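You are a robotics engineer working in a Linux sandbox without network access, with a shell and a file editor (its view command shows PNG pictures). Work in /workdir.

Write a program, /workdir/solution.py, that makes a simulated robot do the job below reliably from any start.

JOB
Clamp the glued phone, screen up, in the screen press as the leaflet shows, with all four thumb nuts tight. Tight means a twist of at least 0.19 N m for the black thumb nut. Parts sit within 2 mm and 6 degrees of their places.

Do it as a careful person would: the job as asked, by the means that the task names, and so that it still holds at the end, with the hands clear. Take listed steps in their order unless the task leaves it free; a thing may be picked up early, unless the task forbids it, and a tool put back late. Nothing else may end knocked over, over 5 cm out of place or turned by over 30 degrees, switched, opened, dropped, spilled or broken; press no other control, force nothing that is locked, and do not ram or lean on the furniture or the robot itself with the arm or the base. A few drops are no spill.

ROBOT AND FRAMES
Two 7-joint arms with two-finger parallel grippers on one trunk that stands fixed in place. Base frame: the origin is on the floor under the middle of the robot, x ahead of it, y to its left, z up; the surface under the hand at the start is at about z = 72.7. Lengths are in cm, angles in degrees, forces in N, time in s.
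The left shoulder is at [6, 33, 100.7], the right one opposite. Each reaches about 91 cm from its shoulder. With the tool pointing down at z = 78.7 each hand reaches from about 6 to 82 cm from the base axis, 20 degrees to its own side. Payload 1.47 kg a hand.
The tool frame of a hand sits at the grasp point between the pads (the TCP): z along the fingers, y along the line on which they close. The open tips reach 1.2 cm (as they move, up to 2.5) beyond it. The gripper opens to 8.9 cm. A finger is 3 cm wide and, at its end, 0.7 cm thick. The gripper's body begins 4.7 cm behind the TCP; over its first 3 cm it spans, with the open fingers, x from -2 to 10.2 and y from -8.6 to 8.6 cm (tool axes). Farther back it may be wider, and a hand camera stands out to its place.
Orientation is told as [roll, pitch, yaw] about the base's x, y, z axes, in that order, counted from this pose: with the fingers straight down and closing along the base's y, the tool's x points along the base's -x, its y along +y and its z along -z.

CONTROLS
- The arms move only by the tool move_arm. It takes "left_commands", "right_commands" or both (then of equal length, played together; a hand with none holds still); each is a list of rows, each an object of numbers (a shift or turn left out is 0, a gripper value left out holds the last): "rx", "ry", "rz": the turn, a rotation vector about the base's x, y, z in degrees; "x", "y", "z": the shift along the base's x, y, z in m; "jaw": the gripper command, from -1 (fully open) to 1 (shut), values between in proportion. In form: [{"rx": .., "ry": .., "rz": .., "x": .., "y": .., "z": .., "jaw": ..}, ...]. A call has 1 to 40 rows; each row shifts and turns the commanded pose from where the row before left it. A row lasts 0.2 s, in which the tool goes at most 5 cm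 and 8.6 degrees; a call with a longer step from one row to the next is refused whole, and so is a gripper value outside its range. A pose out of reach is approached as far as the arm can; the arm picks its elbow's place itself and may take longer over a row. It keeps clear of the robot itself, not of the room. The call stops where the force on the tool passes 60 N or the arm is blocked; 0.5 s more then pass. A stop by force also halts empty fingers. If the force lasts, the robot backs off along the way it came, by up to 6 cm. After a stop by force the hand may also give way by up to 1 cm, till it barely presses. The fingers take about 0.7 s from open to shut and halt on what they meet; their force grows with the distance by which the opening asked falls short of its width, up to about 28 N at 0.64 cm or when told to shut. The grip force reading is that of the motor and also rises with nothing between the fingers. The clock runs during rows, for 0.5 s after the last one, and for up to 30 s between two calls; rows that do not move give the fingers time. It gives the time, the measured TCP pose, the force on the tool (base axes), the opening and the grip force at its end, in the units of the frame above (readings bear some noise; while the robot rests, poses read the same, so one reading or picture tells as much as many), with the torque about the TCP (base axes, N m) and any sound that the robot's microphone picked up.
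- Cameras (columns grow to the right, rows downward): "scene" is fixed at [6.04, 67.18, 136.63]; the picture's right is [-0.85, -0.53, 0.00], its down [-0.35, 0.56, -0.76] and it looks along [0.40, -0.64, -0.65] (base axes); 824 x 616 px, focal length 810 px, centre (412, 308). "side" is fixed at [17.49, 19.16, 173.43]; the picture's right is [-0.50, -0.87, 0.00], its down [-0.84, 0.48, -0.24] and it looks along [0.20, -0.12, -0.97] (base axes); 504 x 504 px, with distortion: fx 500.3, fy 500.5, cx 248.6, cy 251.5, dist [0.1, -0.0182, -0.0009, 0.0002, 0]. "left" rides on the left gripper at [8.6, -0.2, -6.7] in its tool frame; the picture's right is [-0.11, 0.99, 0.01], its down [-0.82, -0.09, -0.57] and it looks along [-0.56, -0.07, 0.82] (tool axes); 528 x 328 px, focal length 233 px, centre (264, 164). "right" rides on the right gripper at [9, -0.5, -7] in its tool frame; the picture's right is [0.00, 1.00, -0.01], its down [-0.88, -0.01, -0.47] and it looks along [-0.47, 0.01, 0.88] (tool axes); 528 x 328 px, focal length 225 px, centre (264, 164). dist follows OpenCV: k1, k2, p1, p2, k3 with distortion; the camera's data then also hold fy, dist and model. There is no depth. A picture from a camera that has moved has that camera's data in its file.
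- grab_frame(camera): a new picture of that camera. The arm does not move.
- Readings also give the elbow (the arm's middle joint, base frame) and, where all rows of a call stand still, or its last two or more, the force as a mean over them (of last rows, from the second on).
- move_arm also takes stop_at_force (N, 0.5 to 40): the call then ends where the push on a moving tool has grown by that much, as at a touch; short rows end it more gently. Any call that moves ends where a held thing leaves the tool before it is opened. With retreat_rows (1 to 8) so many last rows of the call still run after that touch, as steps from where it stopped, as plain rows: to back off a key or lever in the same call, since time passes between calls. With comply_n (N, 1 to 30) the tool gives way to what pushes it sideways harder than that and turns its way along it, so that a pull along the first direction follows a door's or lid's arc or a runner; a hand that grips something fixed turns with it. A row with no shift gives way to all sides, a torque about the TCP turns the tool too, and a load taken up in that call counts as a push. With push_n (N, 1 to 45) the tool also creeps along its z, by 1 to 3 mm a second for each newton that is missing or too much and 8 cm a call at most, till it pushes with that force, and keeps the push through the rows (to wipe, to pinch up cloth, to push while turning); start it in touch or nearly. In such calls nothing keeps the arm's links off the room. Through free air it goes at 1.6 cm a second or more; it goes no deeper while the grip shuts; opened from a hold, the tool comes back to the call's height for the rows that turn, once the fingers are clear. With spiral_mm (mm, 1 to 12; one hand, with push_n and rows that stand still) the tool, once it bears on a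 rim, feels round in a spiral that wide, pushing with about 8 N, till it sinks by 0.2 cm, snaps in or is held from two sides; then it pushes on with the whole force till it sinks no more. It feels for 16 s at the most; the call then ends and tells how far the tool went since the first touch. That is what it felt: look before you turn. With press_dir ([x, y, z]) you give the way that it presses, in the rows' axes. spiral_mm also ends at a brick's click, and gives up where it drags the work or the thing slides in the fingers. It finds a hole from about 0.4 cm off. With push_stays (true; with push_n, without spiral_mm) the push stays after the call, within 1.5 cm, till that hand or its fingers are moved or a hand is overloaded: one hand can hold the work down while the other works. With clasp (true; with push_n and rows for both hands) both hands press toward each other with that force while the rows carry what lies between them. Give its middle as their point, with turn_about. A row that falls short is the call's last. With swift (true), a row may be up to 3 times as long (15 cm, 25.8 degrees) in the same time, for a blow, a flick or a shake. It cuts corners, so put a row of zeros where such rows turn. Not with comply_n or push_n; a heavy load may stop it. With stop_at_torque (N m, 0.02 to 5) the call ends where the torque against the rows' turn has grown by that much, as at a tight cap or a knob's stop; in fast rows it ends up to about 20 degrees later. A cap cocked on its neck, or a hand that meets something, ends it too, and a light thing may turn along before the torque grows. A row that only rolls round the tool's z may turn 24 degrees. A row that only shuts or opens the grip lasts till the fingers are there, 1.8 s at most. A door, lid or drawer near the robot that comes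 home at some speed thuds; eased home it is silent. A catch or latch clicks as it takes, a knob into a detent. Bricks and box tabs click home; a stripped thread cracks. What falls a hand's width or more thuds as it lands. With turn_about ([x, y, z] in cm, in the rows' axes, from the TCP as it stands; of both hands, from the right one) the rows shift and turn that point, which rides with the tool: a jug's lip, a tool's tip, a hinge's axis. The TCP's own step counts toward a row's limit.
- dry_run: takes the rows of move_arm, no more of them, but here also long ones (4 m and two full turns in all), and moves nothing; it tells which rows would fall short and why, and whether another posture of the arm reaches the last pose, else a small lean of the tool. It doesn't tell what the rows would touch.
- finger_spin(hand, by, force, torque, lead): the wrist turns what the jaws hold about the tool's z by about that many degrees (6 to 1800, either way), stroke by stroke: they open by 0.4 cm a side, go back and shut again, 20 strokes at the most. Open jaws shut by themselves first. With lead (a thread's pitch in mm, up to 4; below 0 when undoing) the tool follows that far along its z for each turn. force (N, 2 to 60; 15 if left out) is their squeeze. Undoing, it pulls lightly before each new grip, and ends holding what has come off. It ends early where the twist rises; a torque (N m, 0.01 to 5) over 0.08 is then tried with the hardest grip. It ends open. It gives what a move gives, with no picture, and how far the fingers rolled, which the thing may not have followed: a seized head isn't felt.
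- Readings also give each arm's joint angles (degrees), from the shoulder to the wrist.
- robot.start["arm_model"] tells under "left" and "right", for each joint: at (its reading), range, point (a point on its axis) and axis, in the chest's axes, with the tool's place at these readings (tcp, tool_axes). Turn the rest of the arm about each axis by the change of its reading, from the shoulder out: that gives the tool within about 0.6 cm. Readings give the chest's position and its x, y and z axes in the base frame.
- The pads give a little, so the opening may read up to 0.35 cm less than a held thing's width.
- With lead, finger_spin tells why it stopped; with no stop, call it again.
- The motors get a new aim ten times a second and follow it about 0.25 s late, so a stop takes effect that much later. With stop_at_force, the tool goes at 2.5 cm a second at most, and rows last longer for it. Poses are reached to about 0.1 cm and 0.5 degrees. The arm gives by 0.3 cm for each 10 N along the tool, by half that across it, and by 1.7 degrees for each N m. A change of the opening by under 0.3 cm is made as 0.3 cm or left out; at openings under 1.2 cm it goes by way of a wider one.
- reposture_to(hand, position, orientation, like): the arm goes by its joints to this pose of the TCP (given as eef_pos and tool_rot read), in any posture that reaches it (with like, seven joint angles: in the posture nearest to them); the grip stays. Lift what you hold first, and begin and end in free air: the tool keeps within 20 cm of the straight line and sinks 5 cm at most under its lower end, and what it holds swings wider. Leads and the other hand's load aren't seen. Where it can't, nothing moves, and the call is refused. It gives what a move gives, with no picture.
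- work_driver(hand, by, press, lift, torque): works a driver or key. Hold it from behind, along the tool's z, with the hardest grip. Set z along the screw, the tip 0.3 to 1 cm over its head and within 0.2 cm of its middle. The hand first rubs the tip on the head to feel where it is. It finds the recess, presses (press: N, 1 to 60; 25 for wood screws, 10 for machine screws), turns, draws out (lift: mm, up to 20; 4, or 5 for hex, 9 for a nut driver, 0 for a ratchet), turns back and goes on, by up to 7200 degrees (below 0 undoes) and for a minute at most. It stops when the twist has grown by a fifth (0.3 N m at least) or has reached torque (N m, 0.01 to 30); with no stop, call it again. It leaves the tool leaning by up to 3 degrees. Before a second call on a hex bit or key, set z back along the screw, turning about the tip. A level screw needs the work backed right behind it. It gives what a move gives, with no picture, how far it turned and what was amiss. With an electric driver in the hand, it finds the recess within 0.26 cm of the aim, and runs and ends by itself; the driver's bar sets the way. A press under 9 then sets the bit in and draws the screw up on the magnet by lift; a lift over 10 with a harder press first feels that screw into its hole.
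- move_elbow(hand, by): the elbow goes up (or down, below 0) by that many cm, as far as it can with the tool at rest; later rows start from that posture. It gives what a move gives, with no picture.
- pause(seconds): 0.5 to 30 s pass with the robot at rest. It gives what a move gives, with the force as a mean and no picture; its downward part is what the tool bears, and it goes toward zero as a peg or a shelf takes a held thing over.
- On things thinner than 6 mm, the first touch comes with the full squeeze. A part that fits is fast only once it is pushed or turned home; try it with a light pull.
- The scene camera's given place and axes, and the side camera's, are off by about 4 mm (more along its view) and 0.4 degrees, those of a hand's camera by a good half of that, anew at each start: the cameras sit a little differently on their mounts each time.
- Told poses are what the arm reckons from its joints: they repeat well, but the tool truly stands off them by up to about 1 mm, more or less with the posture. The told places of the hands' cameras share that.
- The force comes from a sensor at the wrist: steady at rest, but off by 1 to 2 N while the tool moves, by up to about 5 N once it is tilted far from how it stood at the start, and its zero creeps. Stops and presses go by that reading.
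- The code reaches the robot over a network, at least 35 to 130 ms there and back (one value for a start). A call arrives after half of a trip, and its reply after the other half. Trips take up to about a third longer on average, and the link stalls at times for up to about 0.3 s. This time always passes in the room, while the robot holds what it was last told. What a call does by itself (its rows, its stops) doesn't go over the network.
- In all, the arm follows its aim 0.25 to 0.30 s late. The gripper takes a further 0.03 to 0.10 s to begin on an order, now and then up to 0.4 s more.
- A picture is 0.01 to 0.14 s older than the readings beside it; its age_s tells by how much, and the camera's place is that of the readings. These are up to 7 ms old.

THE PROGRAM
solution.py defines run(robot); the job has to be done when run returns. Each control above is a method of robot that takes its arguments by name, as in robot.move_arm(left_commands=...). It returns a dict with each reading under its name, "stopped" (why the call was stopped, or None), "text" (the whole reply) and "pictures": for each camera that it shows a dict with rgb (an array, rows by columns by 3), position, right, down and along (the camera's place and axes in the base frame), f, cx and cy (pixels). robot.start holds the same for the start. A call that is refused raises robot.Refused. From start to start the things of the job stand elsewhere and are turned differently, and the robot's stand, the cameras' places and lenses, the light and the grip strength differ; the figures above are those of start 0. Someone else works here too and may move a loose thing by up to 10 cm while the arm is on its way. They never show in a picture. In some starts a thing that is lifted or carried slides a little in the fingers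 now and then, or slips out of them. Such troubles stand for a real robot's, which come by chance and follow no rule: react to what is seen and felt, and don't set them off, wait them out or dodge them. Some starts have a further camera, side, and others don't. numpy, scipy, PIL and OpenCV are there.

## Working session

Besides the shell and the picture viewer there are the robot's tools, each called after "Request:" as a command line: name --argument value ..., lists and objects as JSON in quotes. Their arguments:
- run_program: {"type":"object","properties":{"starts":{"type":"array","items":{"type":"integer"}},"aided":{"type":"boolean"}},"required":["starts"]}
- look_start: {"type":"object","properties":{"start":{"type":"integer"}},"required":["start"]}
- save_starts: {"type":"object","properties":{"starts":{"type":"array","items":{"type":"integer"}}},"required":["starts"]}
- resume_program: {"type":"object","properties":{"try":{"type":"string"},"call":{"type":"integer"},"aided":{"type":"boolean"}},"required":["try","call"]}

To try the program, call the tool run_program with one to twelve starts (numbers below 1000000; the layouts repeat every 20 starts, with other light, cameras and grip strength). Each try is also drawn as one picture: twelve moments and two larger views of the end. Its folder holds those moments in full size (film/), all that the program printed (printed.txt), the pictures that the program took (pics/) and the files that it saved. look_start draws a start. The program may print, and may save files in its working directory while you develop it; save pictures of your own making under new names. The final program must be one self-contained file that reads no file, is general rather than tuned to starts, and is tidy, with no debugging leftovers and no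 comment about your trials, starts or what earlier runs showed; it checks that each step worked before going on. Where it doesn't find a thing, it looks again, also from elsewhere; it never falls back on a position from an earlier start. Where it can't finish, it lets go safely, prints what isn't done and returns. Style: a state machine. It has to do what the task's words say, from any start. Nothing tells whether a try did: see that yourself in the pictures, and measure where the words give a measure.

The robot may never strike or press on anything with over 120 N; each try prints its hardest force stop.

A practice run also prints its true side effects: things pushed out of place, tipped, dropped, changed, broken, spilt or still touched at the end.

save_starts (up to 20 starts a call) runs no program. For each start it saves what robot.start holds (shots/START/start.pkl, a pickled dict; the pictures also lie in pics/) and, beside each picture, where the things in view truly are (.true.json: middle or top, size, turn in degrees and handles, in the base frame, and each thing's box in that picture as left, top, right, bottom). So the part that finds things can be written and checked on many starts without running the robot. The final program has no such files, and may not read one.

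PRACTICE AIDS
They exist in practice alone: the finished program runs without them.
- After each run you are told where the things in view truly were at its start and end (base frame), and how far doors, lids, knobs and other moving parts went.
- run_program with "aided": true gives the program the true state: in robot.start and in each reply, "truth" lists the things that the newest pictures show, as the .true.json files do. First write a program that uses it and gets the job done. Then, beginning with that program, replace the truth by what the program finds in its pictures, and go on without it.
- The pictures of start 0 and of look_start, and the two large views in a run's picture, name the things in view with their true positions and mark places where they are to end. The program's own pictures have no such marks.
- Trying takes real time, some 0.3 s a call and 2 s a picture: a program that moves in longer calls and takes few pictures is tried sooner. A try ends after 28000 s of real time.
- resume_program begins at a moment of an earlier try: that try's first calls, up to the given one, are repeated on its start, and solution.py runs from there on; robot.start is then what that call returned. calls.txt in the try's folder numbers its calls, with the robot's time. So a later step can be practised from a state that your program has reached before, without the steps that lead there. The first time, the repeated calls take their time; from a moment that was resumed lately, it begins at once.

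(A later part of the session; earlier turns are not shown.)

```bash
cd /workdir && cat src/p4_bench.py
```

```text
# ---------------------------------------------------------------- the bench

ORDER = dict(dowel=2, mould=1, phone=1, pad=1, sleeve=4, plate=1, washer=4, nut=4)
ROUND = ("dowel", "sleeve", "washer", "nut")
SOFT = ("mould", "pad")
SURE, CERTAIN = 0.5, 0.7  # qualities of a match from which on a part, or one askew, counts as seen
CELL = 0.2  # of the charts in which parts are sought
# The patch of colour by which a part is noticed: half sizes (or radius, 0), and its heights.
PATCHES = dict(mould=(7.9, 2.8, [0.4]), phone=(4.83, 2.5, [0.76]), pad=(7.9, 2.7, [0.5]),
               nut=(1.4, 0, [0.9, 1.5]), plate=(2.86, 0.71, [1.9, 2.6]),
               sleeve=(0.85, 0, [0.9]), washer=(1.05, 0, [0.3, 1.0]), dowel=(0.45, 0, [0.4, 1.8]))
LOOKALIKES = dict(pad=["phone"], plate=["phone", "pad", "nut"], nut=["phone", "pad"],
                  washer=["phone"], dowel=["nut", "sleeve"])


@dataclass(eq=False)
class Part:
    kind: str
    pose: np.ndarray
    quality: float = 1.0
    seat: int = None  # which of its kind's seats it has
    run: float = 0.0  # of a nut: how far it has been turned down its thread
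    snug: bool = False  # and whether it has been tightened


class Bench:
    """What is known of the kit, the leaflet and the parts."""

    def __init__(self, kit, scale):
        self.leaflet = self.table = None
        self.gauged = False  # whether its height has been felt
        self.loose, self.fitted = [], []
        self.kit = self.base = kit  # the poses of the tray and of the press that stands on it
        self.set_scale(scale)

    def set_scale(self, scale):
        self.scale = scale
        self.press = press_shape().scaled(scale)
        self.tray = tray_shape().add(holders_shape()).scaled(scale)
        self.shapes = {kind: part_shape(kind).scaled(scale) for kind in ORDER}

    def move_press(self, pose):
        self.base = level([*pose[:2, 3], self.base[2, 3]], yaw_of(pose))
        for part in self.fitted:
            part.pose = self.seat(part.kind, part.seat)

    @classmethod
    def find(cls, views):
        """The bench, if the pictures show the tray with the press on it."""
        cell = 0.5
        xs, ys = np.arange(10, 100, cell), np.arange(-80, 70, cell)
        grid = lattice(xs, ys, [TABLE_GUESS + 0.8]).reshape(len(xs), len(ys), 3)
        green, yellow = chart_of(views, "table", grid), chart_of(views, "dowel", grid)
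        layers = list(itertools.product(range(-30, 31, 2), (0.97, 1.0, 1.03)))
        scores = np.array([0.5 * stands_out(yellow, LABEL, yaw, 1.5, cell / size)
                           - stands_out(green, TRAY, yaw, 2.0, cell / size)
                           for yaw, size in layers])
        for layer, row, column in peaks(scores, 0.1, 5, 6):
            yaw, size = layers[layer]
            guess = level(grid[row, column] - Z * TRAY_TOP, yaw)
            both = tray_shape().add(press_shape())
            kit = fit(both.scaled(size), guess, views, (0.7, 0.9, 0.7), (0, 0, 1.2),
                      stretch=0.015, slack=0.7)
            size *= kit.scale
            kit = fit(both.scaled(size), kit.pose, views, 0.3, (0, 0, 0.4), stretch=0.01, slack=0.7)
            size *= kit.scale
            if fit(press_shape().scaled(size), kit.pose, views, 0.1, 0.1, slack=0.7).score > 0.5:
                return cls(kit.pose, size)
        return None

    def find_press(self, views):
        """Follow the press, should it have been pushed on its tray."""
        for reach in (0, 10):
            ways = lattice(spread(-reach, reach, 2.5), spread(-reach, reach, 2.5), [0])
            best = max((fit(self.press, shifted(way) @ self.base, views, (0.7, 0.7, 0),
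                            (0, 0, 2 + reach / 2), slack=0.7) for way in ways), key=lambda f: f.score)
            log("again", place_of(best.pose) - place_of(self.base), turn_between(self.base, best.pose)[2], best.score, reach)  #DBG
            if best.score > 0.55:
                if distance(best.pose, self.base) + abs(turn_between(self.base, best.pose)[2]) / 4 > 0.5:
                    self.move_press(best.pose)
                return

    def at(self, x, y, z):
        """The pose of a place on the tray, given at scale 1."""
        return self.kit @ shifted(self.scale * np.array([x, y, z]))

    def on_press(self, x, y, z):
        return self.base @ shifted(self.scale * np.array([x, y, z]))

    def seat(self, kind, number):
        """The pose in which a part is to end."""
        below = dict(phone=["mould"], pad=["mould", "phone"], plate=["sleeve"],
                     washer=["sleeve", "plate"], nut=["sleeve", "plate", "washer"])
        height = sum(HEIGHTS[other] for other in below.get(kind, ()))
        if kind == "dowel":
            return self.on_press(*HOLES[number], -HOLE_DEPTH)
        return self.on_press(*(STUDS[number] if kind in ROUND else (0, 0)), height)

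    def entry(self, kind):
        """The height of a part's underside where it first meets what guides it to its seat."""
        dowels = HEIGHTS["dowel"] - HOLE_DEPTH
        return self.at(0, 0, dict(dowel=0, mould=dowels, phone=0.76, pad=dowels).get(kind, STUD_TOP))[2, 3]

    def free_seats(self, kind):
        taken = [part.seat for part in self.fitted if part.kind == kind]
        return [number for number in range(ORDER[kind]) if number not in taken]

    @property
    def due(self):
        """The kind of part that the leaflet calls for next."""
        return next((kind for kind in ORDER if self.free_seats(kind)), None)

    def seat_of(self, part):
        """The number of the free seat in or on which a round part stands, else None."""
        for number in self.free_seats(part.kind) if part.kind in ROUND and tilt_of(part.pose) < 10 else ():
            way = place_of(part.pose) - place_of(self.seat(part.kind, number))
            if np.linalg.norm(way[:2]) < 0.4 and way[2] < dict(dowel=1.0, nut=1.2).get(part.kind, 0.3):
                return number
        return None

    def obstacles(self, but=None):
        clouds = [self.cloud(part) for part in self.fitted + self.loose if part is not but]
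        return np.vstack([carry(self.kit, self.tray.cloud), carry(self.base, self.press.cloud),
                          self.leaflet] + clouds)

    def middle(self, part):
        return carry(part.pose, Z * HEIGHTS[part.kind] * self.scale / 2)

    def cloud(self, part):
        return carry(part.pose, self.shapes[part.kind].cloud)

    def balance(self, view):
        """Tell a picture the colour that the bare tray has in it."""
        x, y, hx, hy = TRAY
        spots = lattice(spread(x - hx + 1, x + hx - 1, 1), spread(y - hy + 1, y + hy - 1, 1),
                        [TRAY_TOP])
        spots = spots[(spots[:, 0] < -10) | (np.abs(spots[:, 1] + 8) < 1) | (spots[:, 1] < -26)
                      | (np.abs(spots[:, 1] - 8) < 1) | (spots[:, 0] > 10)]
        colours = view.colours(carry(self.kit, spots * self.scale))
        if len(colours) > 30:
            view.grey = np.median(colours, axis=0)
        return view

    def ground(self, points, parts=(), least=1.5):
        """The height at these points of the faces that are at least twice so wide."""
        height = np.full(len(points), self.at(0, 0, TABLE_TOP)[2, 3])
        things = [(self.tray, self.kit), (self.press, self.base)]
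        for shape, pose in things + [(self.shapes[p.kind], p.pose) for p in parts]:
            local = carry(inverse(pose), points)[:, :2]
            for solid in shape.solids[shape.solids[:, 3:5].min(1) > least]:
                over = (np.abs(local - solid[:2]) < solid[3:5]).all(1)
                height[over] = np.maximum(height[over], pose[2, 3] + solid[2] + solid[5])
        return height

    def find_leaflet(self, views):
        guesses = [self.at(x, y, TABLE_TOP + 0.4) @ turned(Z * yaw)
                   for x in (16, 20) for y in spread(-15, 15, 6) for yaw in spread(-21, 21, 7)]
        card, views = leaflet_shape(), [view.behind([(self.tray, self.kit, 0.7)]) for view in views]
        fits = [fit(card, guess, views, (1.2, 1.8, 0), (0, 0, 2.2), "table", stretch=0.03,
                    pivot=place_of(guess), slack=0.7) for guess in guesses]
        best = max(fits, key=lambda f: f.score * np.sqrt(f.length))
        self.leaflet = carry(best.pose, card.cloud * best.scale)
        log('leaflet', place_of(inverse(self.kit) @ best.pose), yaw_of(best.pose) - yaw_of(self.kit), best.score)  #DBG
        return best.score > 0.6

    def patch(self, part):
        """Points that outline the part's patch of colour."""
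        hx, hy, _ = PATCHES[part.kind]
        cloud = self.shapes[part.kind].cloud
        if part.kind in ("phone", "plate"):
            heights = [HEIGHTS[part.kind], cloud[:, 2].max() / self.scale]
            cloud = lattice([-hx, hx], [-hy, hy], heights) * self.scale
        return carry(part.pose, cloud)

    def settled(self, kind, pose):
        """The pose put exactly on what is under it, and how far above that it was."""
        shape = self.shapes[kind]
        if kind in ("dowel", "sleeve", "washer") and tilt_of(pose) > 135:  # both ends are alike
            pose = pose @ turned(X * 180, shape.middle)
        if tilt_of(pose) < (4.0 if kind in ROUND else 1.5):
            pose = level(place_of(pose), yaw_of(pose))
        elif abs(tilt_of(pose) - 90) < 5:
            pose = turned(swing_between(pose[:3, 2], pose[:3, 2] * [1, 1, 0]), carry(pose, shape.middle)) @ pose
        points = carry(pose, np.vstack([shape.cloud, [0, 0, 0]]))
        pegs = kind == "washer" and tilt_of(pose) < 1
        gap = (points[:, 2] - self.ground(points, self.fitted, 0.6 if pegs else 1.5)).min()
        return shifted(-Z * gap) @ pose, gap

    def measure(self, part, views, doubt=1.0):
        """The part as it lies in the pictures, from a guess that is about right."""
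        kind, shape, slant = part.kind, self.shapes[part.kind], tilt_of(part.pose)
        askew = abs(slant - 90 * round(slant / 90)) > 3
        tilt = 4.0 if askew else dict(nut=4.0, plate=2.0, dowel=0.0, sleeve=0.0).get(kind, 1.0)
        yaw = 4.0 if kind not in ROUND else 10.0 if slant > 20 else 0.0
        found = fit(shape, part.pose, views, (0.2 * doubt, 0.2 * doubt, 0.3 if tilt else 0.08),
                    (tilt, tilt, yaw * doubt), kind, slack=0.5)
        rest, gap = self.settled(kind, found.pose)
        leeway = 0.55 if kind == "washer" and tilt_of(rest) < 1 else 0.35
        if abs(gap) < leeway:  # else it rests on something unknown
            found = fit(shape, rest, views, (0.12, 0.12, 0), (0, 0, yaw / 8), kind, stretch=0.01, slack=0.5)
        part = Part(kind, found.pose)
        colour = overlap(views, kind, self.patch(part))
        if kind == "pad":  # it may be bent
            part.quality = ((found.score + colour) / 2) ** 2 * min(colour / 0.85, 1) * (gap > -leeway)
        else:
            outline = max(found.score, colour) if kind in ("dowel", "sleeve") else found.score  # they gleam
            part.quality = outline ** 2 * min(colour / 0.7, 1)
        if max(gap, part.pose[2, 3] - self.ground(self.middle(part)[None])[0]) < -leeway:
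            part.quality *= 0.6  # it would be sunk in the tray
        part.detail = (found.score, colour)  #DBG
        return part

    def blind(self, kind, views):
        """The views without the known things that look like this kind."""
        x, y, hx, hy = LABEL
        outlines = [self.leaflet] + [self.cloud(p) for p in self.loose
                                     if p.kind in LOOKALIKES.get(kind, ())]
        if kind in ("dowel", "washer"):
            corners = lattice([x - hx, x + hx], [y - hy, y + hy], [TRAY_TOP])
            outlines.append(carry(self.kit, corners * self.scale))
        return [view.without(outlines) for view in views]

    def area(self):
        """A grid of points on the table all round the kit."""
        xs, ys = np.arange(-36, 28, CELL), np.arange(-56, 56, CELL)
        return carry(self.at(0, 0, TABLE_TOP), lattice(xs, ys, [0])).reshape(len(xs), len(ys), 3)

    def find_table(self, views):
        """Note over which points of the area the table lies."""
        grid, (x, y, hx, hy) = self.area(), self.scale * np.array(TRAY)
        beyond = (np.abs(carry(inverse(self.kit), grid)[..., :2] - [x, y]) - [hx, hy]).max(2)
        green = chart_of(views, "table", grid)
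        green = (green > 0.5 * np.median(green[np.abs(beyond - 1.5) < 0.7])).astype(np.uint8)
        green = cv2.morphologyEx(green, cv2.MORPH_OPEN, np.ones((9, 9))) | (beyond < 2)
        hull = cv2.convexHull(cv2.findNonZero(green))
        self.table = cv2.fillConvexPoly(green, hull, 1)

    def candidates(self, kind, views, thorough=False):
        """For each patch of the kind's colour, the poses in which a part may rest there."""
        hx, hy, heights = PATCHES[kind]
        grid, small = self.area(), kind in ROUND
        ground = self.ground(grid.reshape(-1, 3), self.fitted + self.loose * small).reshape(grid.shape[:2])
        near = np.ones((11, 11) if small else (21, 21))
        floors = [np.dstack([grid[..., :2], spill(ground, near)]) for spill in (cv2.dilate, cv2.erode)]
        charts = [chart_of(views, kind, floor + Z * height).clip(0.0) for floor in floors for height in heights]
        layers = list(itertools.product(charts, [0] if small else range(0, 180, 10), [hx]))
        if kind == "nut":  # on a dark ground it is noticed by its bright middle
            layers += [(-chart, 0, 0.6) for chart in charts]
        scores = np.array([stands_out(chart, (0, 0, half, hy), yaw, 0.7, CELL / self.scale)
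                           for chart, yaw, half in layers])
        scores *= (cv2.dilate if small else cv2.erode)(self.table, near)
        for layer, row, column in peaks(scores, 0.15, 11, ORDER[kind] + (20 if thorough else 10)):
            places = np.unique([floor[row, column] for floor in floors], axis=0)
            yield [level(place, yaw_of(self.kit) + layers[layer][1]) for place in places]
        for x, y in WASHER_PEGS if kind == "washer" else ():
            yield [self.at(x, y, RISER_TOP)]
        for number in self.free_seats(kind) if kind == self.due and small else ():
            seat = shifted(Z * THREAD * (kind == "nut")) @ self.seat(kind, number)
            yield [seat, shifted(Z * 0.4) @ seat]

    def tumbled(self, kind, views, rest):
        """The part, lying any way near a resting pose, that best covers a patch of its colour."""
        chance, parts = np.random.default_rng(0), [Part(kind, rest)]
        for way, turn in ((0.4, 60), (0.3, 30), (0.15, 15), (0.08, 8)):
            way, turn = (way, turn) if kind in ROUND else (way * np.array([1, 1, 4]), turn / 5)
            parts += [Part(kind, shifted(chance.normal(0, way, 3))
                           @ turned(chance.normal(0, turn, 3), self.middle(part)) @ part.pose)
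                      for part in parts * (240 // len(parts))]
            parts = sorted(parts, key=lambda part: -overlap(views, kind, self.patch(part)))[:6]
        return parts

    def best_of(self, guesses, views):
        if guesses[0].kind == "phone":  # its patch of colour doesn't tell which way round it lies
            guesses = [replace(guess, pose=guess.pose @ turned(Z * a) @ shifted(X * 0.2))
                       for guess in guesses for a in (0, 180)]
        return max((self.measure(guess, views) for guess in guesses), key=lambda part: part.quality)

    def search(self, kind, views, thorough=False):
        """The parts of a kind that the pictures show, the surest first."""
        views, parts = self.blind(kind, views), []
        for rests in self.candidates(kind, views, thorough):
            spot = place_of(rests[0]) + Z
            close = sorted(views, key=lambda view: (not view.sees(spot[None], 12)[0],
                                                    np.linalg.norm(place_of(view.pose) - spot)))[:3]
            guesses = [Part(kind, rest) for rest in rests]
            for rest in rests if kind in ("dowel", "sleeve") else ():
                guesses.append(max((Part(kind, rest @ turned(Z * a) @ shifted(X * b) @ lying(kind, self.scale))
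                                    for a in range(0, 180, 20) for b in (-0.6, 0, 0.6)),
                                   key=lambda part: overlap(close, kind, self.patch(part))))
            parts.append(self.best_of(guesses, close))
            if thorough and parts[-1].quality < CERTAIN:
                askew = self.best_of(self.tumbled(kind, close, rests[-1]), close)
                parts += [askew] * bool(askew.quality > CERTAIN)
        found = []
        for part in sorted(parts, key=lambda p: -p.quality):
            if part.quality > SURE and all(np.linalg.norm(self.middle(part) - self.middle(p)) > 1.5 for p in found):
                found.append(part)
        return found

    def take_stock(self, views):
        """Find all the parts that are still loose; one that is due may lie any way."""
        self.loose = []
        for kind in filter(self.free_seats, PATCHES):
            alike = (kind, "dowel") if kind == self.due else ROUND
            fitted = [self.middle(part) for part in self.fitted if part.kind in alike]
            for thorough in (False, True):
                found = [part for part in self.search(kind, views, thorough) if all(
                    np.linalg.norm((self.middle(part) - other)[:2]) > 1.2 for other in fitted)]
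                log("stock", kind, *[f"{self.middle(p)} t{tilt_of(p.pose):.0f} q{p.quality:.2f}" for p in found])  #DBG
                if kind != self.due or len(found) >= len(self.free_seats(kind)):
                    break
            self.loose += found[:len(self.free_seats(kind))]
```

```bash
cd /workdir && cat src/p5_arm.py; cat dbg.py
```

```text
# ---------------------------------------------------------------- arms

DOWN = np.diag([-1.0, 1.0, -1.0, 1.0])  # the tool at roll, pitch and yaw 0
FULL_OPEN = 8.88
HAND_LENGTH = 24.7  # from the TCP to the wrist
GIVE = 0.015  # cm by which the arm gives across the tool, for each newton


class Setback(Exception):
    """A step did not go as meant."""


def tool_pose(position, yaw, lean=0.0):
    """At yaw 180 the camera is on the far side of the hand; leaning raises it."""
    return level(position, yaw) @ DOWN @ turned(Y * lean)


def tool_yaw(pose):
    return heading(pose[:3, 1]) - 90


def tool_lean(pose):
    return np.degrees(np.arcsin(pose[2, 0]))


def rows_for(poses):
    """Rows of move_arm that lead from the first of these poses through the others."""
    return [dict(zip(("x", "y", "z", "rx", "ry", "rz"),
                     np.r_[(place_of(b) - place_of(a)) / 100, turn_between(a, b)].tolist()))
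            for a, b in zip(poses, poses[1:])]


def jaw_row(width):
    return dict(jaw=float(np.clip(1 - 2 * width / FULL_OPEN, -1, 1)))


class Arm:
    def __init__(self, robot, name):
        self.robot, self.name = robot, name
        self.side = 1 if name == "left" else -1
        self.shoulder = np.array([6.0, 33.0 * self.side, 100.7])
        self.home = tool_pose([38, 44 * self.side, 106], 180)
        self.readings = robot.start
        self.mount_error = np.eye(4)
        self.offset = np.zeros(3)  # of the tool from where the joints put it
        self.lost = False  # whether a thing has left the fingers since they last moved

    def read(self, key):
        return np.array(self.readings[f"{self.name}_{key}"], float)

    @property
    def pose(self):
        pose = shifted(self.read("eef_pos") + self.offset)
        pose[:3, :3] = Rotation.from_euler("xyz", self.read("tool_rot"), degrees=True).as_matrix()
        return pose @ DOWN

    @property
    def width(self):
        return float(self.read("width"))

    def above(self, pose):
        return self.pose[2, 3] - pose[2, 3]

    def twist_about(self, point):
        """The torque on the tool about an upright axis through the point, in N m."""
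        lever = (place_of(self.pose) - point) / 100
        return self.read("ft_torque")[2] + np.cross(lever, self.read("force"))[2]

    def posture(self, pose):
        """With the elbow up: the reach to spare, the wrist's bend and its twist from the middle."""
        axis = pose[:3, 2]
        wrist = place_of(pose) - HAND_LENGTH * axis - self.shoulder
        forearm = wrist
        for _ in range(3):
            joint = wrist - 7.6 * unit(forearm - axis * (forearm @ axis))
            span, out = np.linalg.norm(joint), unit(joint)
            droop = np.arccos(min((span ** 2 + 35.2 ** 2 - 29.8 ** 2) / (70.4 * span), 1)) + 0.22
            forearm = np.cos(droop) * out - np.sin(droop) * unit(Z - out * out[2])
        return min(63.8 - span, (span - 11.5) / 2), angle_between(forearm, axis), heading(forearm @ pose[:3, :3])

    def between(self, start, goal, step=3.5, turn=7.5):
        """Poses along a straight way that turns the hand the way its last joint can."""
        spin = wrap(tool_yaw(goal) - tool_yaw(start))
        swing = turn_between(start, turned(-Z * spin) @ goal)
        way, origin = place_of(goal) - place_of(start), place_of(start)

        def poses(spin, count):
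            return [shifted(way * s) @ turned(Z * spin * s, origin) @ turned(swing * s, origin)
                    @ start for s in np.linspace(0, 1, count + 1)]

        def worst_twist(spin):
            return np.abs(np.unwrap([self.posture(p)[2] for p in poses(spin, 10)], period=360)).max()

        if abs(spin) > 15 or np.linalg.norm(way) > 15:
            spin = min(spin, spin - 360 * np.sign(spin), key=worst_twist)
        steps = max(np.linalg.norm(way) / step, (abs(spin) + np.linalg.norm(swing)) / turn)
        return poses(spin, int(steps) + 1)[1:]

    def call(self, control, **arguments):
        """Use a control; gives why it was stopped, or None."""
        self.readings = getattr(self.robot, control)(**arguments)
        self.lost |= "left the tool" in (self.readings["stopped"] or "")
        return self.readings["stopped"]

    def play(self, rows, **options):
        for first in range(0, len(rows), 40):
            stopped = self.call("move_arm", **{f"{self.name}_commands": rows[first:first + 40]},
                                **options)
            if stopped:
                return stopped
        return None

    def follow(self, poses, width=None, **options):
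        """Go through the poses and come to rest; gives why it was stopped, or None."""
        rows = rows_for([self.pose] + poses) + [{}, {}]
        if width is not None:
            rows[0].update(jaw_row(width))
        return self.play(rows, **options)

    def go(self, goal, width=None, step=3.5, **options):
        return self.follow(self.between(self.pose, goal, step), width, **options)

    def feel(self, goal, force=5.0, step=0.12, **options):
        """Go slowly toward the goal; tells whether something was met."""
        return bool(self.go(goal, step=step, stop_at_force=force, **options))

    def shift(self, way, step=0.6):
        return self.go(shifted(way) @ self.pose, step=step)

    def bear_down(self, force, seconds, poses=(), **options):
        """Creep straight down till the tool pushes with this force, through the poses and after."""
        rows = rows_for([self.pose, *poses]) + [{}] * round(5 * seconds)
        return self.play(rows, push_n=force, press_dir=[0, 0, -1], **options)

    def set_width(self, width):
        self.play([jaw_row(width)])
        self.lost = False

    def tuck_elbow(self):
        """Raise the elbow where it has swung far aside, above all outward, into the room."""
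        out = unit(carry(self.pose, -Z * HAND_LENGTH) - self.shoulder)
        elbow, up = self.read("elbow") - self.shoulder, unit(Z - out * out[2])
        swing = self.side * np.degrees(np.arctan2(np.cross(up, out) @ elbow, up @ elbow))
        if not -40 < swing < 20:
            before = self.pose  #DBG
            with contextlib.suppress(self.robot.Refused):
                self.call("move_elbow", hand=self.name, by=20)
            elbow = self.read("elbow") - self.shoulder; log("tuck", self.name, round(swing), round(self.side * np.degrees(np.arctan2(np.cross(up, out) @ elbow, up @ elbow))), distance(before, self.pose))  #DBG

    def can_follow(self, poses):
        picks = np.unique(np.linspace(0, len(poses) - 1, 40).round().astype(int))
        rows = rows_for([self.pose] + [poses[i] for i in picks])
        try:
            reply = self.robot.dry_run(**{f"{self.name}_commands": rows})
        except self.robot.Refused:
            return False
        if "every row" not in reply["text"]: log("dry", reply["text"][:300])  #DBG
        return f"{self.name} hand would fall short" not in reply

    def picture(self):
        return self.robot.grab_frame(camera=self.name)["pictures"][self.name]

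    def view_of(self, picture, pose, width):
        view = View(picture, shifted(self.offset) @ camera_pose(picture) @ self.mount_error)
        view.covers.append((finger_shape(width), pose, 0.02))
        return view

    def look(self):
        return self.view_of(self.picture(), self.pose, self.width)

    def calibrate(self, shots):
        """Find how the camera truly sits from the fingers in its (picture, pose, width) shots."""
        mounts = [inverse(pose) @ shifted(self.offset) @ camera_pose(picture) for picture, pose, _ in shots]
        views = [View(picture, mount) for (picture, _, _), mount in zip(shots, mounts)]
        mount = mounts[0]
        fingers = fit([finger_outline(width) for _, _, width in shots], np.eye(4), views,
                      (0.15, 0.15, 0.3), 0.2, axes=mount[:3, :3], pivot=place_of(mount),
                      slack=0.1, noise=0.8)
        if fingers.score > 0.6:
            self.mount_error = inverse(fingers.pose @ mount) @ mount
        log("mount", self.name, place_of(self.mount_error), turn_between(np.eye(4), self.mount_error), fingers.score)  #DBG

    def unwind(self):
        """From anywhere in free air, take the usual posture at the resting place."""
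        turn = Rotation.from_matrix((self.home @ DOWN)[:3, :3]).as_euler("xyz", degrees=True)
        self.call("reposture_to", hand=self.name, position=place_of(self.home).tolist(),
                  orientation=turn.tolist(), like=[-20, -35, 0, 135, 0, 75, -20])


import pickle, time, os
np.set_printoptions(precision=2, suppress=True, linewidth=250)
CALLS = [0]
def log(*a):
    with open("log.txt", "a") as f:
        print(f"[{CALLS[0]}]", *[round(float(x), 3) if isinstance(x, (float, np.floating)) else x for x in a], file=f)
class Counted:
    def __init__(s, r):
        s.r, s.start, s.Refused, s.last = r, r.start, r.Refused, r.start
    def __getattr__(s, n):
        if n.startswith('__'): raise AttributeError(n)
        def f(**k):
            CALLS[0] += 1
            o = getattr(s.r, n)(**k)
            if n == "grab_frame":
                pickle.dump(dict(o, last={k: v for k, v in s.last.items() if k != "pictures"}), open(f"v{CALLS[0]:04d}.pkl", "wb"))
            elif n != "dry_run":
                s.last = o
                if o["stopped"]: log("  stop:", o["stopped"][:170])
            return o
        return f
RESUME = None
def checkpoint(job, state):
    r = job.robot
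    for o in [job] + job.arms: o.robot = None
    for a in job.arms: a.readings = {k: v for k, v in a.readings.items() if k != "pictures"}
    class P(pickle.Pickler):
        def persistent_id(s, o):
            return o.__name__ if isinstance(o, type) and globals().get(o.__name__) is o else None
    P(open(f"c{CALLS[0]:04d}_{state.name}.pkl", "wb")).dump((job, state.name, CALLS[0]))
    for o in [job] + job.arms: o.robot = r
def unpickle(f):
    class U(pickle.Unpickler):
        def persistent_load(s, n): return globals()[n]
    return U(open(f, "rb")).load()
def restore(robot):
    job, state, CALLS[0] = unpickle(RESUME)
    for o in [job] + job.arms: o.robot = robot
    for a in job.arms: a.readings = robot.start if "left_eef_pos" in robot.start else a.readings
    return job, State[state]
def resume(robot):
    job, state = restore(robot)
    job.run(state)
def resume(robot):
    job, state = restore(robot)
    job.bench.set_scale(job.bench.scale); vars(job.bench).setdefault('base', job.bench.kit)
    for k, v in vars(Job(robot)).items(): vars(job).setdefault(k, v)
    job.run(state)
def resume(robot):
    job, state = restore(robot)
    job.bench.set_scale(job.bench.scale); vars(job.bench).setdefault('base', job.bench.kit)
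    fresh = Job(robot)
    for k, v in vars(fresh).items(): vars(job).setdefault(k, v)
    for a, b in zip(job.arms, fresh.arms):
        for k, v in vars(b).items(): vars(a).setdefault(k, v)
    job.state = state
    job.run()
```

```bash
cd /workdir && cat src/p1_geometry.py src/p2_models.py
```

```text
"""Clamp the glued phone in the screen press, in the leaflet's order.

Dowels, mould, phone, foam pad, stop sleeves, pressure plate, washers, thumb nuts.

Each hand's camera is calibrated on its own fingers. Every thing is then located by
fitting the edges of its model to pictures, and every part is guided home by a picture
that shows both the part and the press. Lengths are in cm, angles in degrees.
"""
import contextlib
import copy
import itertools
from dataclasses import dataclass, replace
from enum import Enum, auto
from functools import cached_property

import cv2
import numpy as np
from scipy.spatial.transform import Rotation

# ---------------------------------------------------------------- geometry

X, Y, Z = np.eye(3)


def unit(v):
    return v / np.maximum(np.linalg.norm(v, axis=-1, keepdims=True), 1e-9)


def wrap(angle):
    return (angle + 180) % 360 - 180


def shifted(vector):
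    pose = np.eye(4)
    pose[:3, 3] = vector
    return pose


def turned(vector, about=(0, 0, 0)):
    pose = np.eye(4)
    pose[:3, :3] = cv2.Rodrigues(np.radians(np.asarray(vector, float)))[0]
    pose[:3, 3] = about - pose[:3, :3] @ about
    return pose


def inverse(pose):
    return np.linalg.inv(pose)


def carry(pose, points):
    return np.asarray(points) @ pose[:3, :3].T + pose[:3, 3]


def place_of(pose):
    return pose[:3, 3].copy()


def turn_between(a, b):
    """The rotation vector, in base axes, that turns pose a like pose b."""
    return Rotation.from_matrix(b[:3, :3] @ a[:3, :3].T).as_rotvec(degrees=True)


def distance(a, b):
    return np.linalg.norm(a[:3, 3] - b[:3, 3])


def angle_between(u, v):
    return np.degrees(np.arccos(np.clip(u @ v, -1, 1)))


def swing_between(u, v):
    """The least rotation vector that turns direction u into v."""
    return unit(np.cross(u, v)) * angle_between(u, v)


def heading(v):
    return np.degrees(np.arctan2(v[1], v[0]))


def yaw_of(pose):
    return heading(pose[:3, 0])


def tilt_of(pose):
    return angle_between(pose[:3, 2], Z)


def level(position, yaw=0.0):
    return shifted(position) @ turned(Z * yaw)


def compass(count):
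    """So many level unit vectors, evenly spread."""
    a = np.arange(count) * 2 * np.pi / count
    return np.c_[np.cos(a), np.sin(a), 0 * a]


def spread(low, high, step):
    return np.linspace(low, high, int(np.ceil((high - low) / step)) + 1)


def lattice(*axes):
    return np.stack(np.meshgrid(*axes, indexing="ij"), -1).reshape(-1, len(axes))


# ---------------------------------------------------------------- models

class Shape:
    """Upright blocks and posts with marks on them: their edges and their surface."""

    def __init__(self):
        # An edge sample: point, step along the edge, normals of both faces, and the
        # height of the side face where the edge shows against that face too.
        self.edges = np.zeros((0, 13))
        self.solids = np.zeros((0, 8))  # middle, half sizes, whether round, whether clear
        self.cloud = np.zeros((0, 3))

    def _edge(self, points, steps, face, side, rim=0.0):
        columns = [np.broadcast_to(c, points.shape) for c in (points, steps, face, side)]
        self.edges = np.vstack([self.edges, np.c_[np.hstack(columns), [rim] * len(points)]])

    def line(self, a, b, face=Z, side=Z, rim=0.0, step=0.25):
        a, b = np.array(a, float), np.array(b, float)
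        count = int(np.clip(np.linalg.norm(b - a) / step, 3, 100))
        points = a + np.outer(np.arange(count) + 0.5, b - a) / count
        self._edge(points, (b - a) / count, face, side, rim)
        return self

    def ring(self, x, y, z, radius, face=Z, outline=False, rim=0.0):
        out = compass(int(12 + 20 * radius))
        steps = np.cross(Z, out) * 2 * np.pi * radius / len(out)
        self._edge([x, y, z] + out * radius, steps, face, out if outline else face, rim)
        return self

    def frame(self, x, y, z, hx, hy, corner=0.1, face=Z, outline=False, rim=0.0):
        for out, far, half in ((X, hx, hy), (-X, hx, hy), (Y, hy, hx), (-Y, hy, hx)):
            middle, along = [x, y, z] + out * far, np.cross(Z, out) * (half - corner)
            self.line(middle - along, middle + along, face, out if outline else face, rim)
        return self

    def block(self, x, y, hx, hy, low, high, corner=0.1, rim=False, clear=False):
        self.frame(x, y, high, hx, hy, corner, Z, True, rim * (high - low))
        self.frame(x, y, low, hx, hy, corner, -Z, True)
        if high - low > 1.5:
            for a, b in CORNERS:
                foot = np.array([x + a * (hx - 0.04), y + b * (hy - 0.04), low + 0.2])
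                self.line(foot, foot + Z * (high - low - 0.4), a * X, b * Y)
        solid = [x, y, (low + high) / 2, hx, hy, (high - low) / 2, False, clear]
        self.solids = np.vstack([self.solids, solid])
        xs, ys = spread(-hx, hx, 0.5), spread(-hy, hy, 0.5)
        points = np.vstack([lattice(xs, [-hy, hy], [low, high]),
                            lattice([-hx, hx], ys, [low, high]),
                            lattice(xs[2:-1:2], ys[2:-1:2], [low, high])])
        self.cloud = np.vstack([self.cloud, points + [x, y, 0]])
        return self

    def post(self, x, y, radius, low, high, chamfer=0.0, rim=False):
        self.ring(x, y, high - chamfer, radius, Z, True, rim * (high - low))
        self.ring(x, y, low + chamfer, radius, -Z, True)
        solid = [x, y, (low + high) / 2, radius, radius, (high - low) / 2 - chamfer, True, False]
        self.solids = np.vstack([self.solids, solid])
        out = compass(int(6 + 10 * radius)) * radius
        self.cloud = np.vstack([self.cloud] + [out + [x, y, z] for z in spread(low, high, 1)])
        return self

    def add(self, other, offset=(0, 0, 0), scale=1.0):
        edges, solids = other.edges.copy(), other.solids.copy()
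        for rows in (edges, solids):
            rows[:, :6] *= np.resize(scale, 6)
            rows[:, :3] += offset
        self.edges = np.vstack([self.edges, edges])
        self.solids = np.vstack([self.solids, solids])
        self.cloud = np.vstack([self.cloud, other.cloud * scale + offset])
        return self

    def scaled(self, scale):
        return Shape().add(self, scale=scale)

    @property
    def middle(self):
        return (self.cloud.min(0) + self.cloud.max(0)) / 2

    def hides(self, points, eye, grow=-0.01):
        """Which of the points the shape covers, seen from the eye."""
        hidden = np.zeros(len(points), bool)
        ray = eye - points + 1e-9
        for solid in self.solids[self.solids[:, 7] == 0]:
            start, half = points - solid[:3], solid[3:6] + grow
            a, b = (-half - start) / ray, (half - start) / ray
            enter = np.maximum(np.minimum(a, b).max(1), 0)
            leave = np.minimum(np.maximum(a, b).min(1), 1)
            if solid[6]:
                square = (ray[:, :2] ** 2).sum(1)
                nearest = -(start[:, :2] * ray[:, :2]).sum(1) / square
                chord = nearest ** 2 - ((start[:, :2] ** 2).sum(1) - half[0] ** 2) / square
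                chord = np.sqrt(np.maximum(chord, 0))
                enter = np.maximum(enter, nearest - chord)
                leave = np.minimum(leave, nearest + chord)
            hidden |= enter < leave
        return hidden

    def edges_from(self, eye, focal):
        """Points and steps of the edges that a camera at the eye sees."""
        edges = self.edges
        look = eye - edges[:, :3]
        face, side = (look * edges[:, 6:9]).sum(1), (look * edges[:, 9:12]).sum(1)
        mark = (edges[:, 6:9] == edges[:, 9:12]).all(1)
        apart = edges[:, 12] * side * focal / (look ** 2).sum(1) > 3
        seen = [edges[(face * side < 0) | ((face > 0) & (mark | apart)), :6]]
        for x, y, z, radius, _, half in self.solids[self.solids[:, 6] > 0, :6]:
            toward = (eye - [x, y, z]) * [1, 1, 0]
            cosine = radius / max(np.linalg.norm(toward), 1e-6)
            count = int(2 * half / 0.15)
            if cosine < 0.9 and count:
                heights = np.outer(((np.arange(count) + 0.5) * 2 / count - 1) * half, Z)
                for sine in np.sqrt(1 - cosine ** 2) * np.array([-1, 1]):
                    out = cosine * unit(toward) + sine * np.cross(Z, unit(toward))
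                    seen.append(np.c_[[x, y, z] + radius * out + heights, [Z * 0.15] * count])
        seen = np.vstack(seen)
        return seen[~self.hides(seen[:, :3], eye)]


# The kit at scale 1. Its frame: the middle of the press's top face, x toward the leaflet.
CORNERS = ((1, 1), (-1, -1), (1, -1), (-1, 1))
STUDS = [(5.63 * a, 4.66 * b) for a, b in CORNERS]
HOLES = [(6.99, 0.0), (-6.99, 0.0)]
HOLE_DEPTH = 0.89
THREAD, PITCH = 0.82, 0.125  # a nut slides down its stud till it is THREAD above the washer
TABLE_GUESS = 72.7  # the height of the table that the job tells; pictures refine it
STUD_TOP, TRAY_TOP, TABLE_TOP = 4.64, -1.335, -2.09
TRAY = (-2.385, 0.12, 14.39, 33.96)  # middle and half sizes, as for those below
PRESS = (0.0, 0.0, 8.925, 6.395)
LABEL = (11.1, 27.0, 0.8, 6.1)
RISERS = [(1.05, 12.6, 5.8, 1.92), (2.0, 21.6, 4.62, 1.92), (1.05, 30.1, 5.8, 1.92),
          (3.65, -16.5, 4.35, 3.35)]
RISER_TOP = -0.56
PEG_ROW = (-10.45, -16.42, -22.39, -28.36)
WASHER_PEGS = [(-7.8, y) for y in PEG_ROW]
SLEEVE_PEGS = [(-12.0, y) for y in (10.5, 15.85, 21.2, 26.5)]
SOCKETS = [(-13.1, 3.8), (-13.1, -3.8)]
LEAFLET_HALF, LEAFLET_HEIGHT, LEAFLET_LEAN = 20.5, 30.0, 30.0
HEIGHTS = dict(dowel=2.62, mould=0.47, phone=0.76, pad=0.57, sleeve=1.87, plate=0.76,
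               washer=0.4, nut=1.45)


def press_shape():
    shape = Shape().block(*PRESS, TRAY_TOP + 0.1, 0, rim=True)
    for x, y in STUDS:
        shape.post(x, y, 0.38, -0.1, STUD_TOP, chamfer=0.08).ring(x, y, STUD_TOP, 0.275)
    for x, y in HOLES:
        shape.ring(x, y, 0, 0.405)
    return shape


def tray_shape():
    return Shape().block(*TRAY, TABLE_TOP, TRAY_TOP, rim=True)


def holders_shape():
    """The pegs, sockets and risers that are fixed on the tray."""
    shape = Shape()
    for x, y in WASHER_PEGS:
        shape.post(x, y, 0.7, TRAY_TOP, RISER_TOP).post(x, y, 0.33, RISER_TOP, -0.15)
    for y in PEG_ROW:
        shape.post(-13.35, y, 0.3, TRAY_TOP, -0.4)
    for x, y in SLEEVE_PEGS:
        shape.post(x, y, 0.33, TRAY_TOP, -0.2)
    for x, y in SOCKETS:
        shape.post(x, y, 0.8, TRAY_TOP, -0.5)
    for riser in RISERS:
        shape.block(*riser, TRAY_TOP, RISER_TOP)
    return shape


def leaflet_shape():
    """The leaning card; its origin is the middle of its lower edge."""
    up = turned(Y * LEAFLET_LEAN)[:3, 2]
    front, across = np.cross(up, Y), Y * LEAFLET_HALF
    shape = Shape().line(-across, across, front, front)
    for foot in (-across, across):
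        shape.line(foot, foot + up * LEAFLET_HEIGHT, front, front)
    grid = lattice(spread(0, LEAFLET_HEIGHT, 1.5), spread(-LEAFLET_HALF, LEAFLET_HALF, 1.5))
    shape.cloud = grid @ [up, Y]
    return shape


def part_shape(kind):
    """A part; its origin is the middle of its underside, x its long axis."""
    shape, top = Shape(), HEIGHTS[kind]
    if kind == "dowel":
        shape.post(0, 0, 0.375, 0, top, chamfer=0.08)
    elif kind == "sleeve":
        shape.post(0, 0, 0.85, 0, top, rim=True).ring(0, 0, top, 0.43).ring(0, 0, 0, 0.43, -Z)
    elif kind == "washer":
        shape.post(0, 0, 1.045, 0, top, rim=True).ring(0, 0, top, 0.445)
    elif kind == "nut":
        shape.post(0, 0, 1.4, 0.5, top).post(0, 0, 0.8, 0, 0.5)
        shape.ring(0, 0, top, 0.38).ring(0, 0, top, 0.61)
    elif kind == "phone":
        shape.block(0, 0, 5.87, 2.78, 0, top, corner=0.7, rim=True)
        shape.frame(-0.204, 0, top, 4.835, 2.506)  # the screen; the earpiece is toward +x
    elif kind == "plate":
        shape.block(0, 0, 7.35, 6.1, 0, top, corner=0.6, clear=True)
        shape.block(0, 0, 2.86, 0.71, top, 2.85)
    elif kind == "pad":
        shape.block(0, 0, 7.92, 2.7, 0, top, corner=0.7)
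    elif kind == "mould":
        shape.block(0, 0, 7.92, 2.8, 0, top, corner=0.7)
        for a, b in CORNERS:
            shape.block(4.25 * a, 3.02 * b, 0.68, 0.18, 0, 0.76)
        for a in (-1, 1):
            shape.block(6.1 * a, 0, 0.15, 2.1, top, 0.76)
    if kind in ("mould", "pad"):
        for x, y in HOLES:
            shape.ring(x, y, top, 0.45 if kind == "pad" else 0.425)
    return shape


def lying(kind, scale):
    """The pose of a dowel or sleeve on its side, along x, in the frame of the spot under it."""
    return (shifted(Z * WIDTHS[kind] * scale / 2) @ turned(Y * 90)
            @ shifted(-Z * HEIGHTS[kind] * scale / 2))


def tip_reach(width):
    """How far the fingertips reach beyond the TCP at an opening."""
    return np.sqrt(5.37 ** 2 - (width / 2 - 0.927) ** 2) - 2.896


def finger_outline(width):
    """The fingers' edges that the hand's camera sees against the room, in the tool frame."""
    shape = Shape()
    for a, b in (((-1.368, 0.017, -3.2), (-1.368, 0.017, -0.5)),
                 ((-1.1, 0.017, 0), (1.0, 0.017, 0)),
                 ((1.577, 0.27, 0), (1.577, 0.52, 0)),
                 ((1.7, 0.693, -0.4), (1.7, 0.693, -1.3)),
                 ((0.894, 1.391, -2.0), (0.894, 1.391, -3.1))):
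        for side in (-1, 1):
            ends = (np.array([a, b]) + [0, width / 2, tip_reach(width)]) * [1, side, 1]
            shape.line(*ends, X, X, step=0.1)
    return shape


def finger_boxes(width, play=0.0):
    """Fingers and knuckles in the tool frame (middles, half sizes), as they open by play."""
    gap, tip = width / 2, tip_reach(width)
    return np.array([(0, side * (gap + hy + play / 4), tip - back, hx, hy + play / 4, hz)
                     for side in (-1, 1) for back, hx, hy, hz in (
                         (0.8, 1.55, 0.35, 0.8), (2.7, 1.6, 0.5, 1.1),
                         (4.9, 1.7, 1.4, 1.1), (7.5, 1.7, 2.3, 1.5))])


def finger_shape(width):
    shape = Shape()
    shape.solids = np.pad(finger_boxes(width), ((0, 0), (0, 2)))
    return shape


SKIN = 0.16  # fingertips touch a surface when pictures put them this far above it
HAND_BOXES = np.array([(8.9, 0, -6.9, 1.8, 2.2, 1.2),  # camera
                       (8.0, 0, -11.0, 4.3, 2.2, 3.5),  # its back and bracket
                       (0, 0, -7.5, 3.2, 5.8, 2.5),  # housing
                       (0, 0, -20.0, 4.4, 6.2, 10.0),  # wrist
                       (-5.4, 0, -12.6, 1.7, 2.2, 2.7)])  # box on the housing's back
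```

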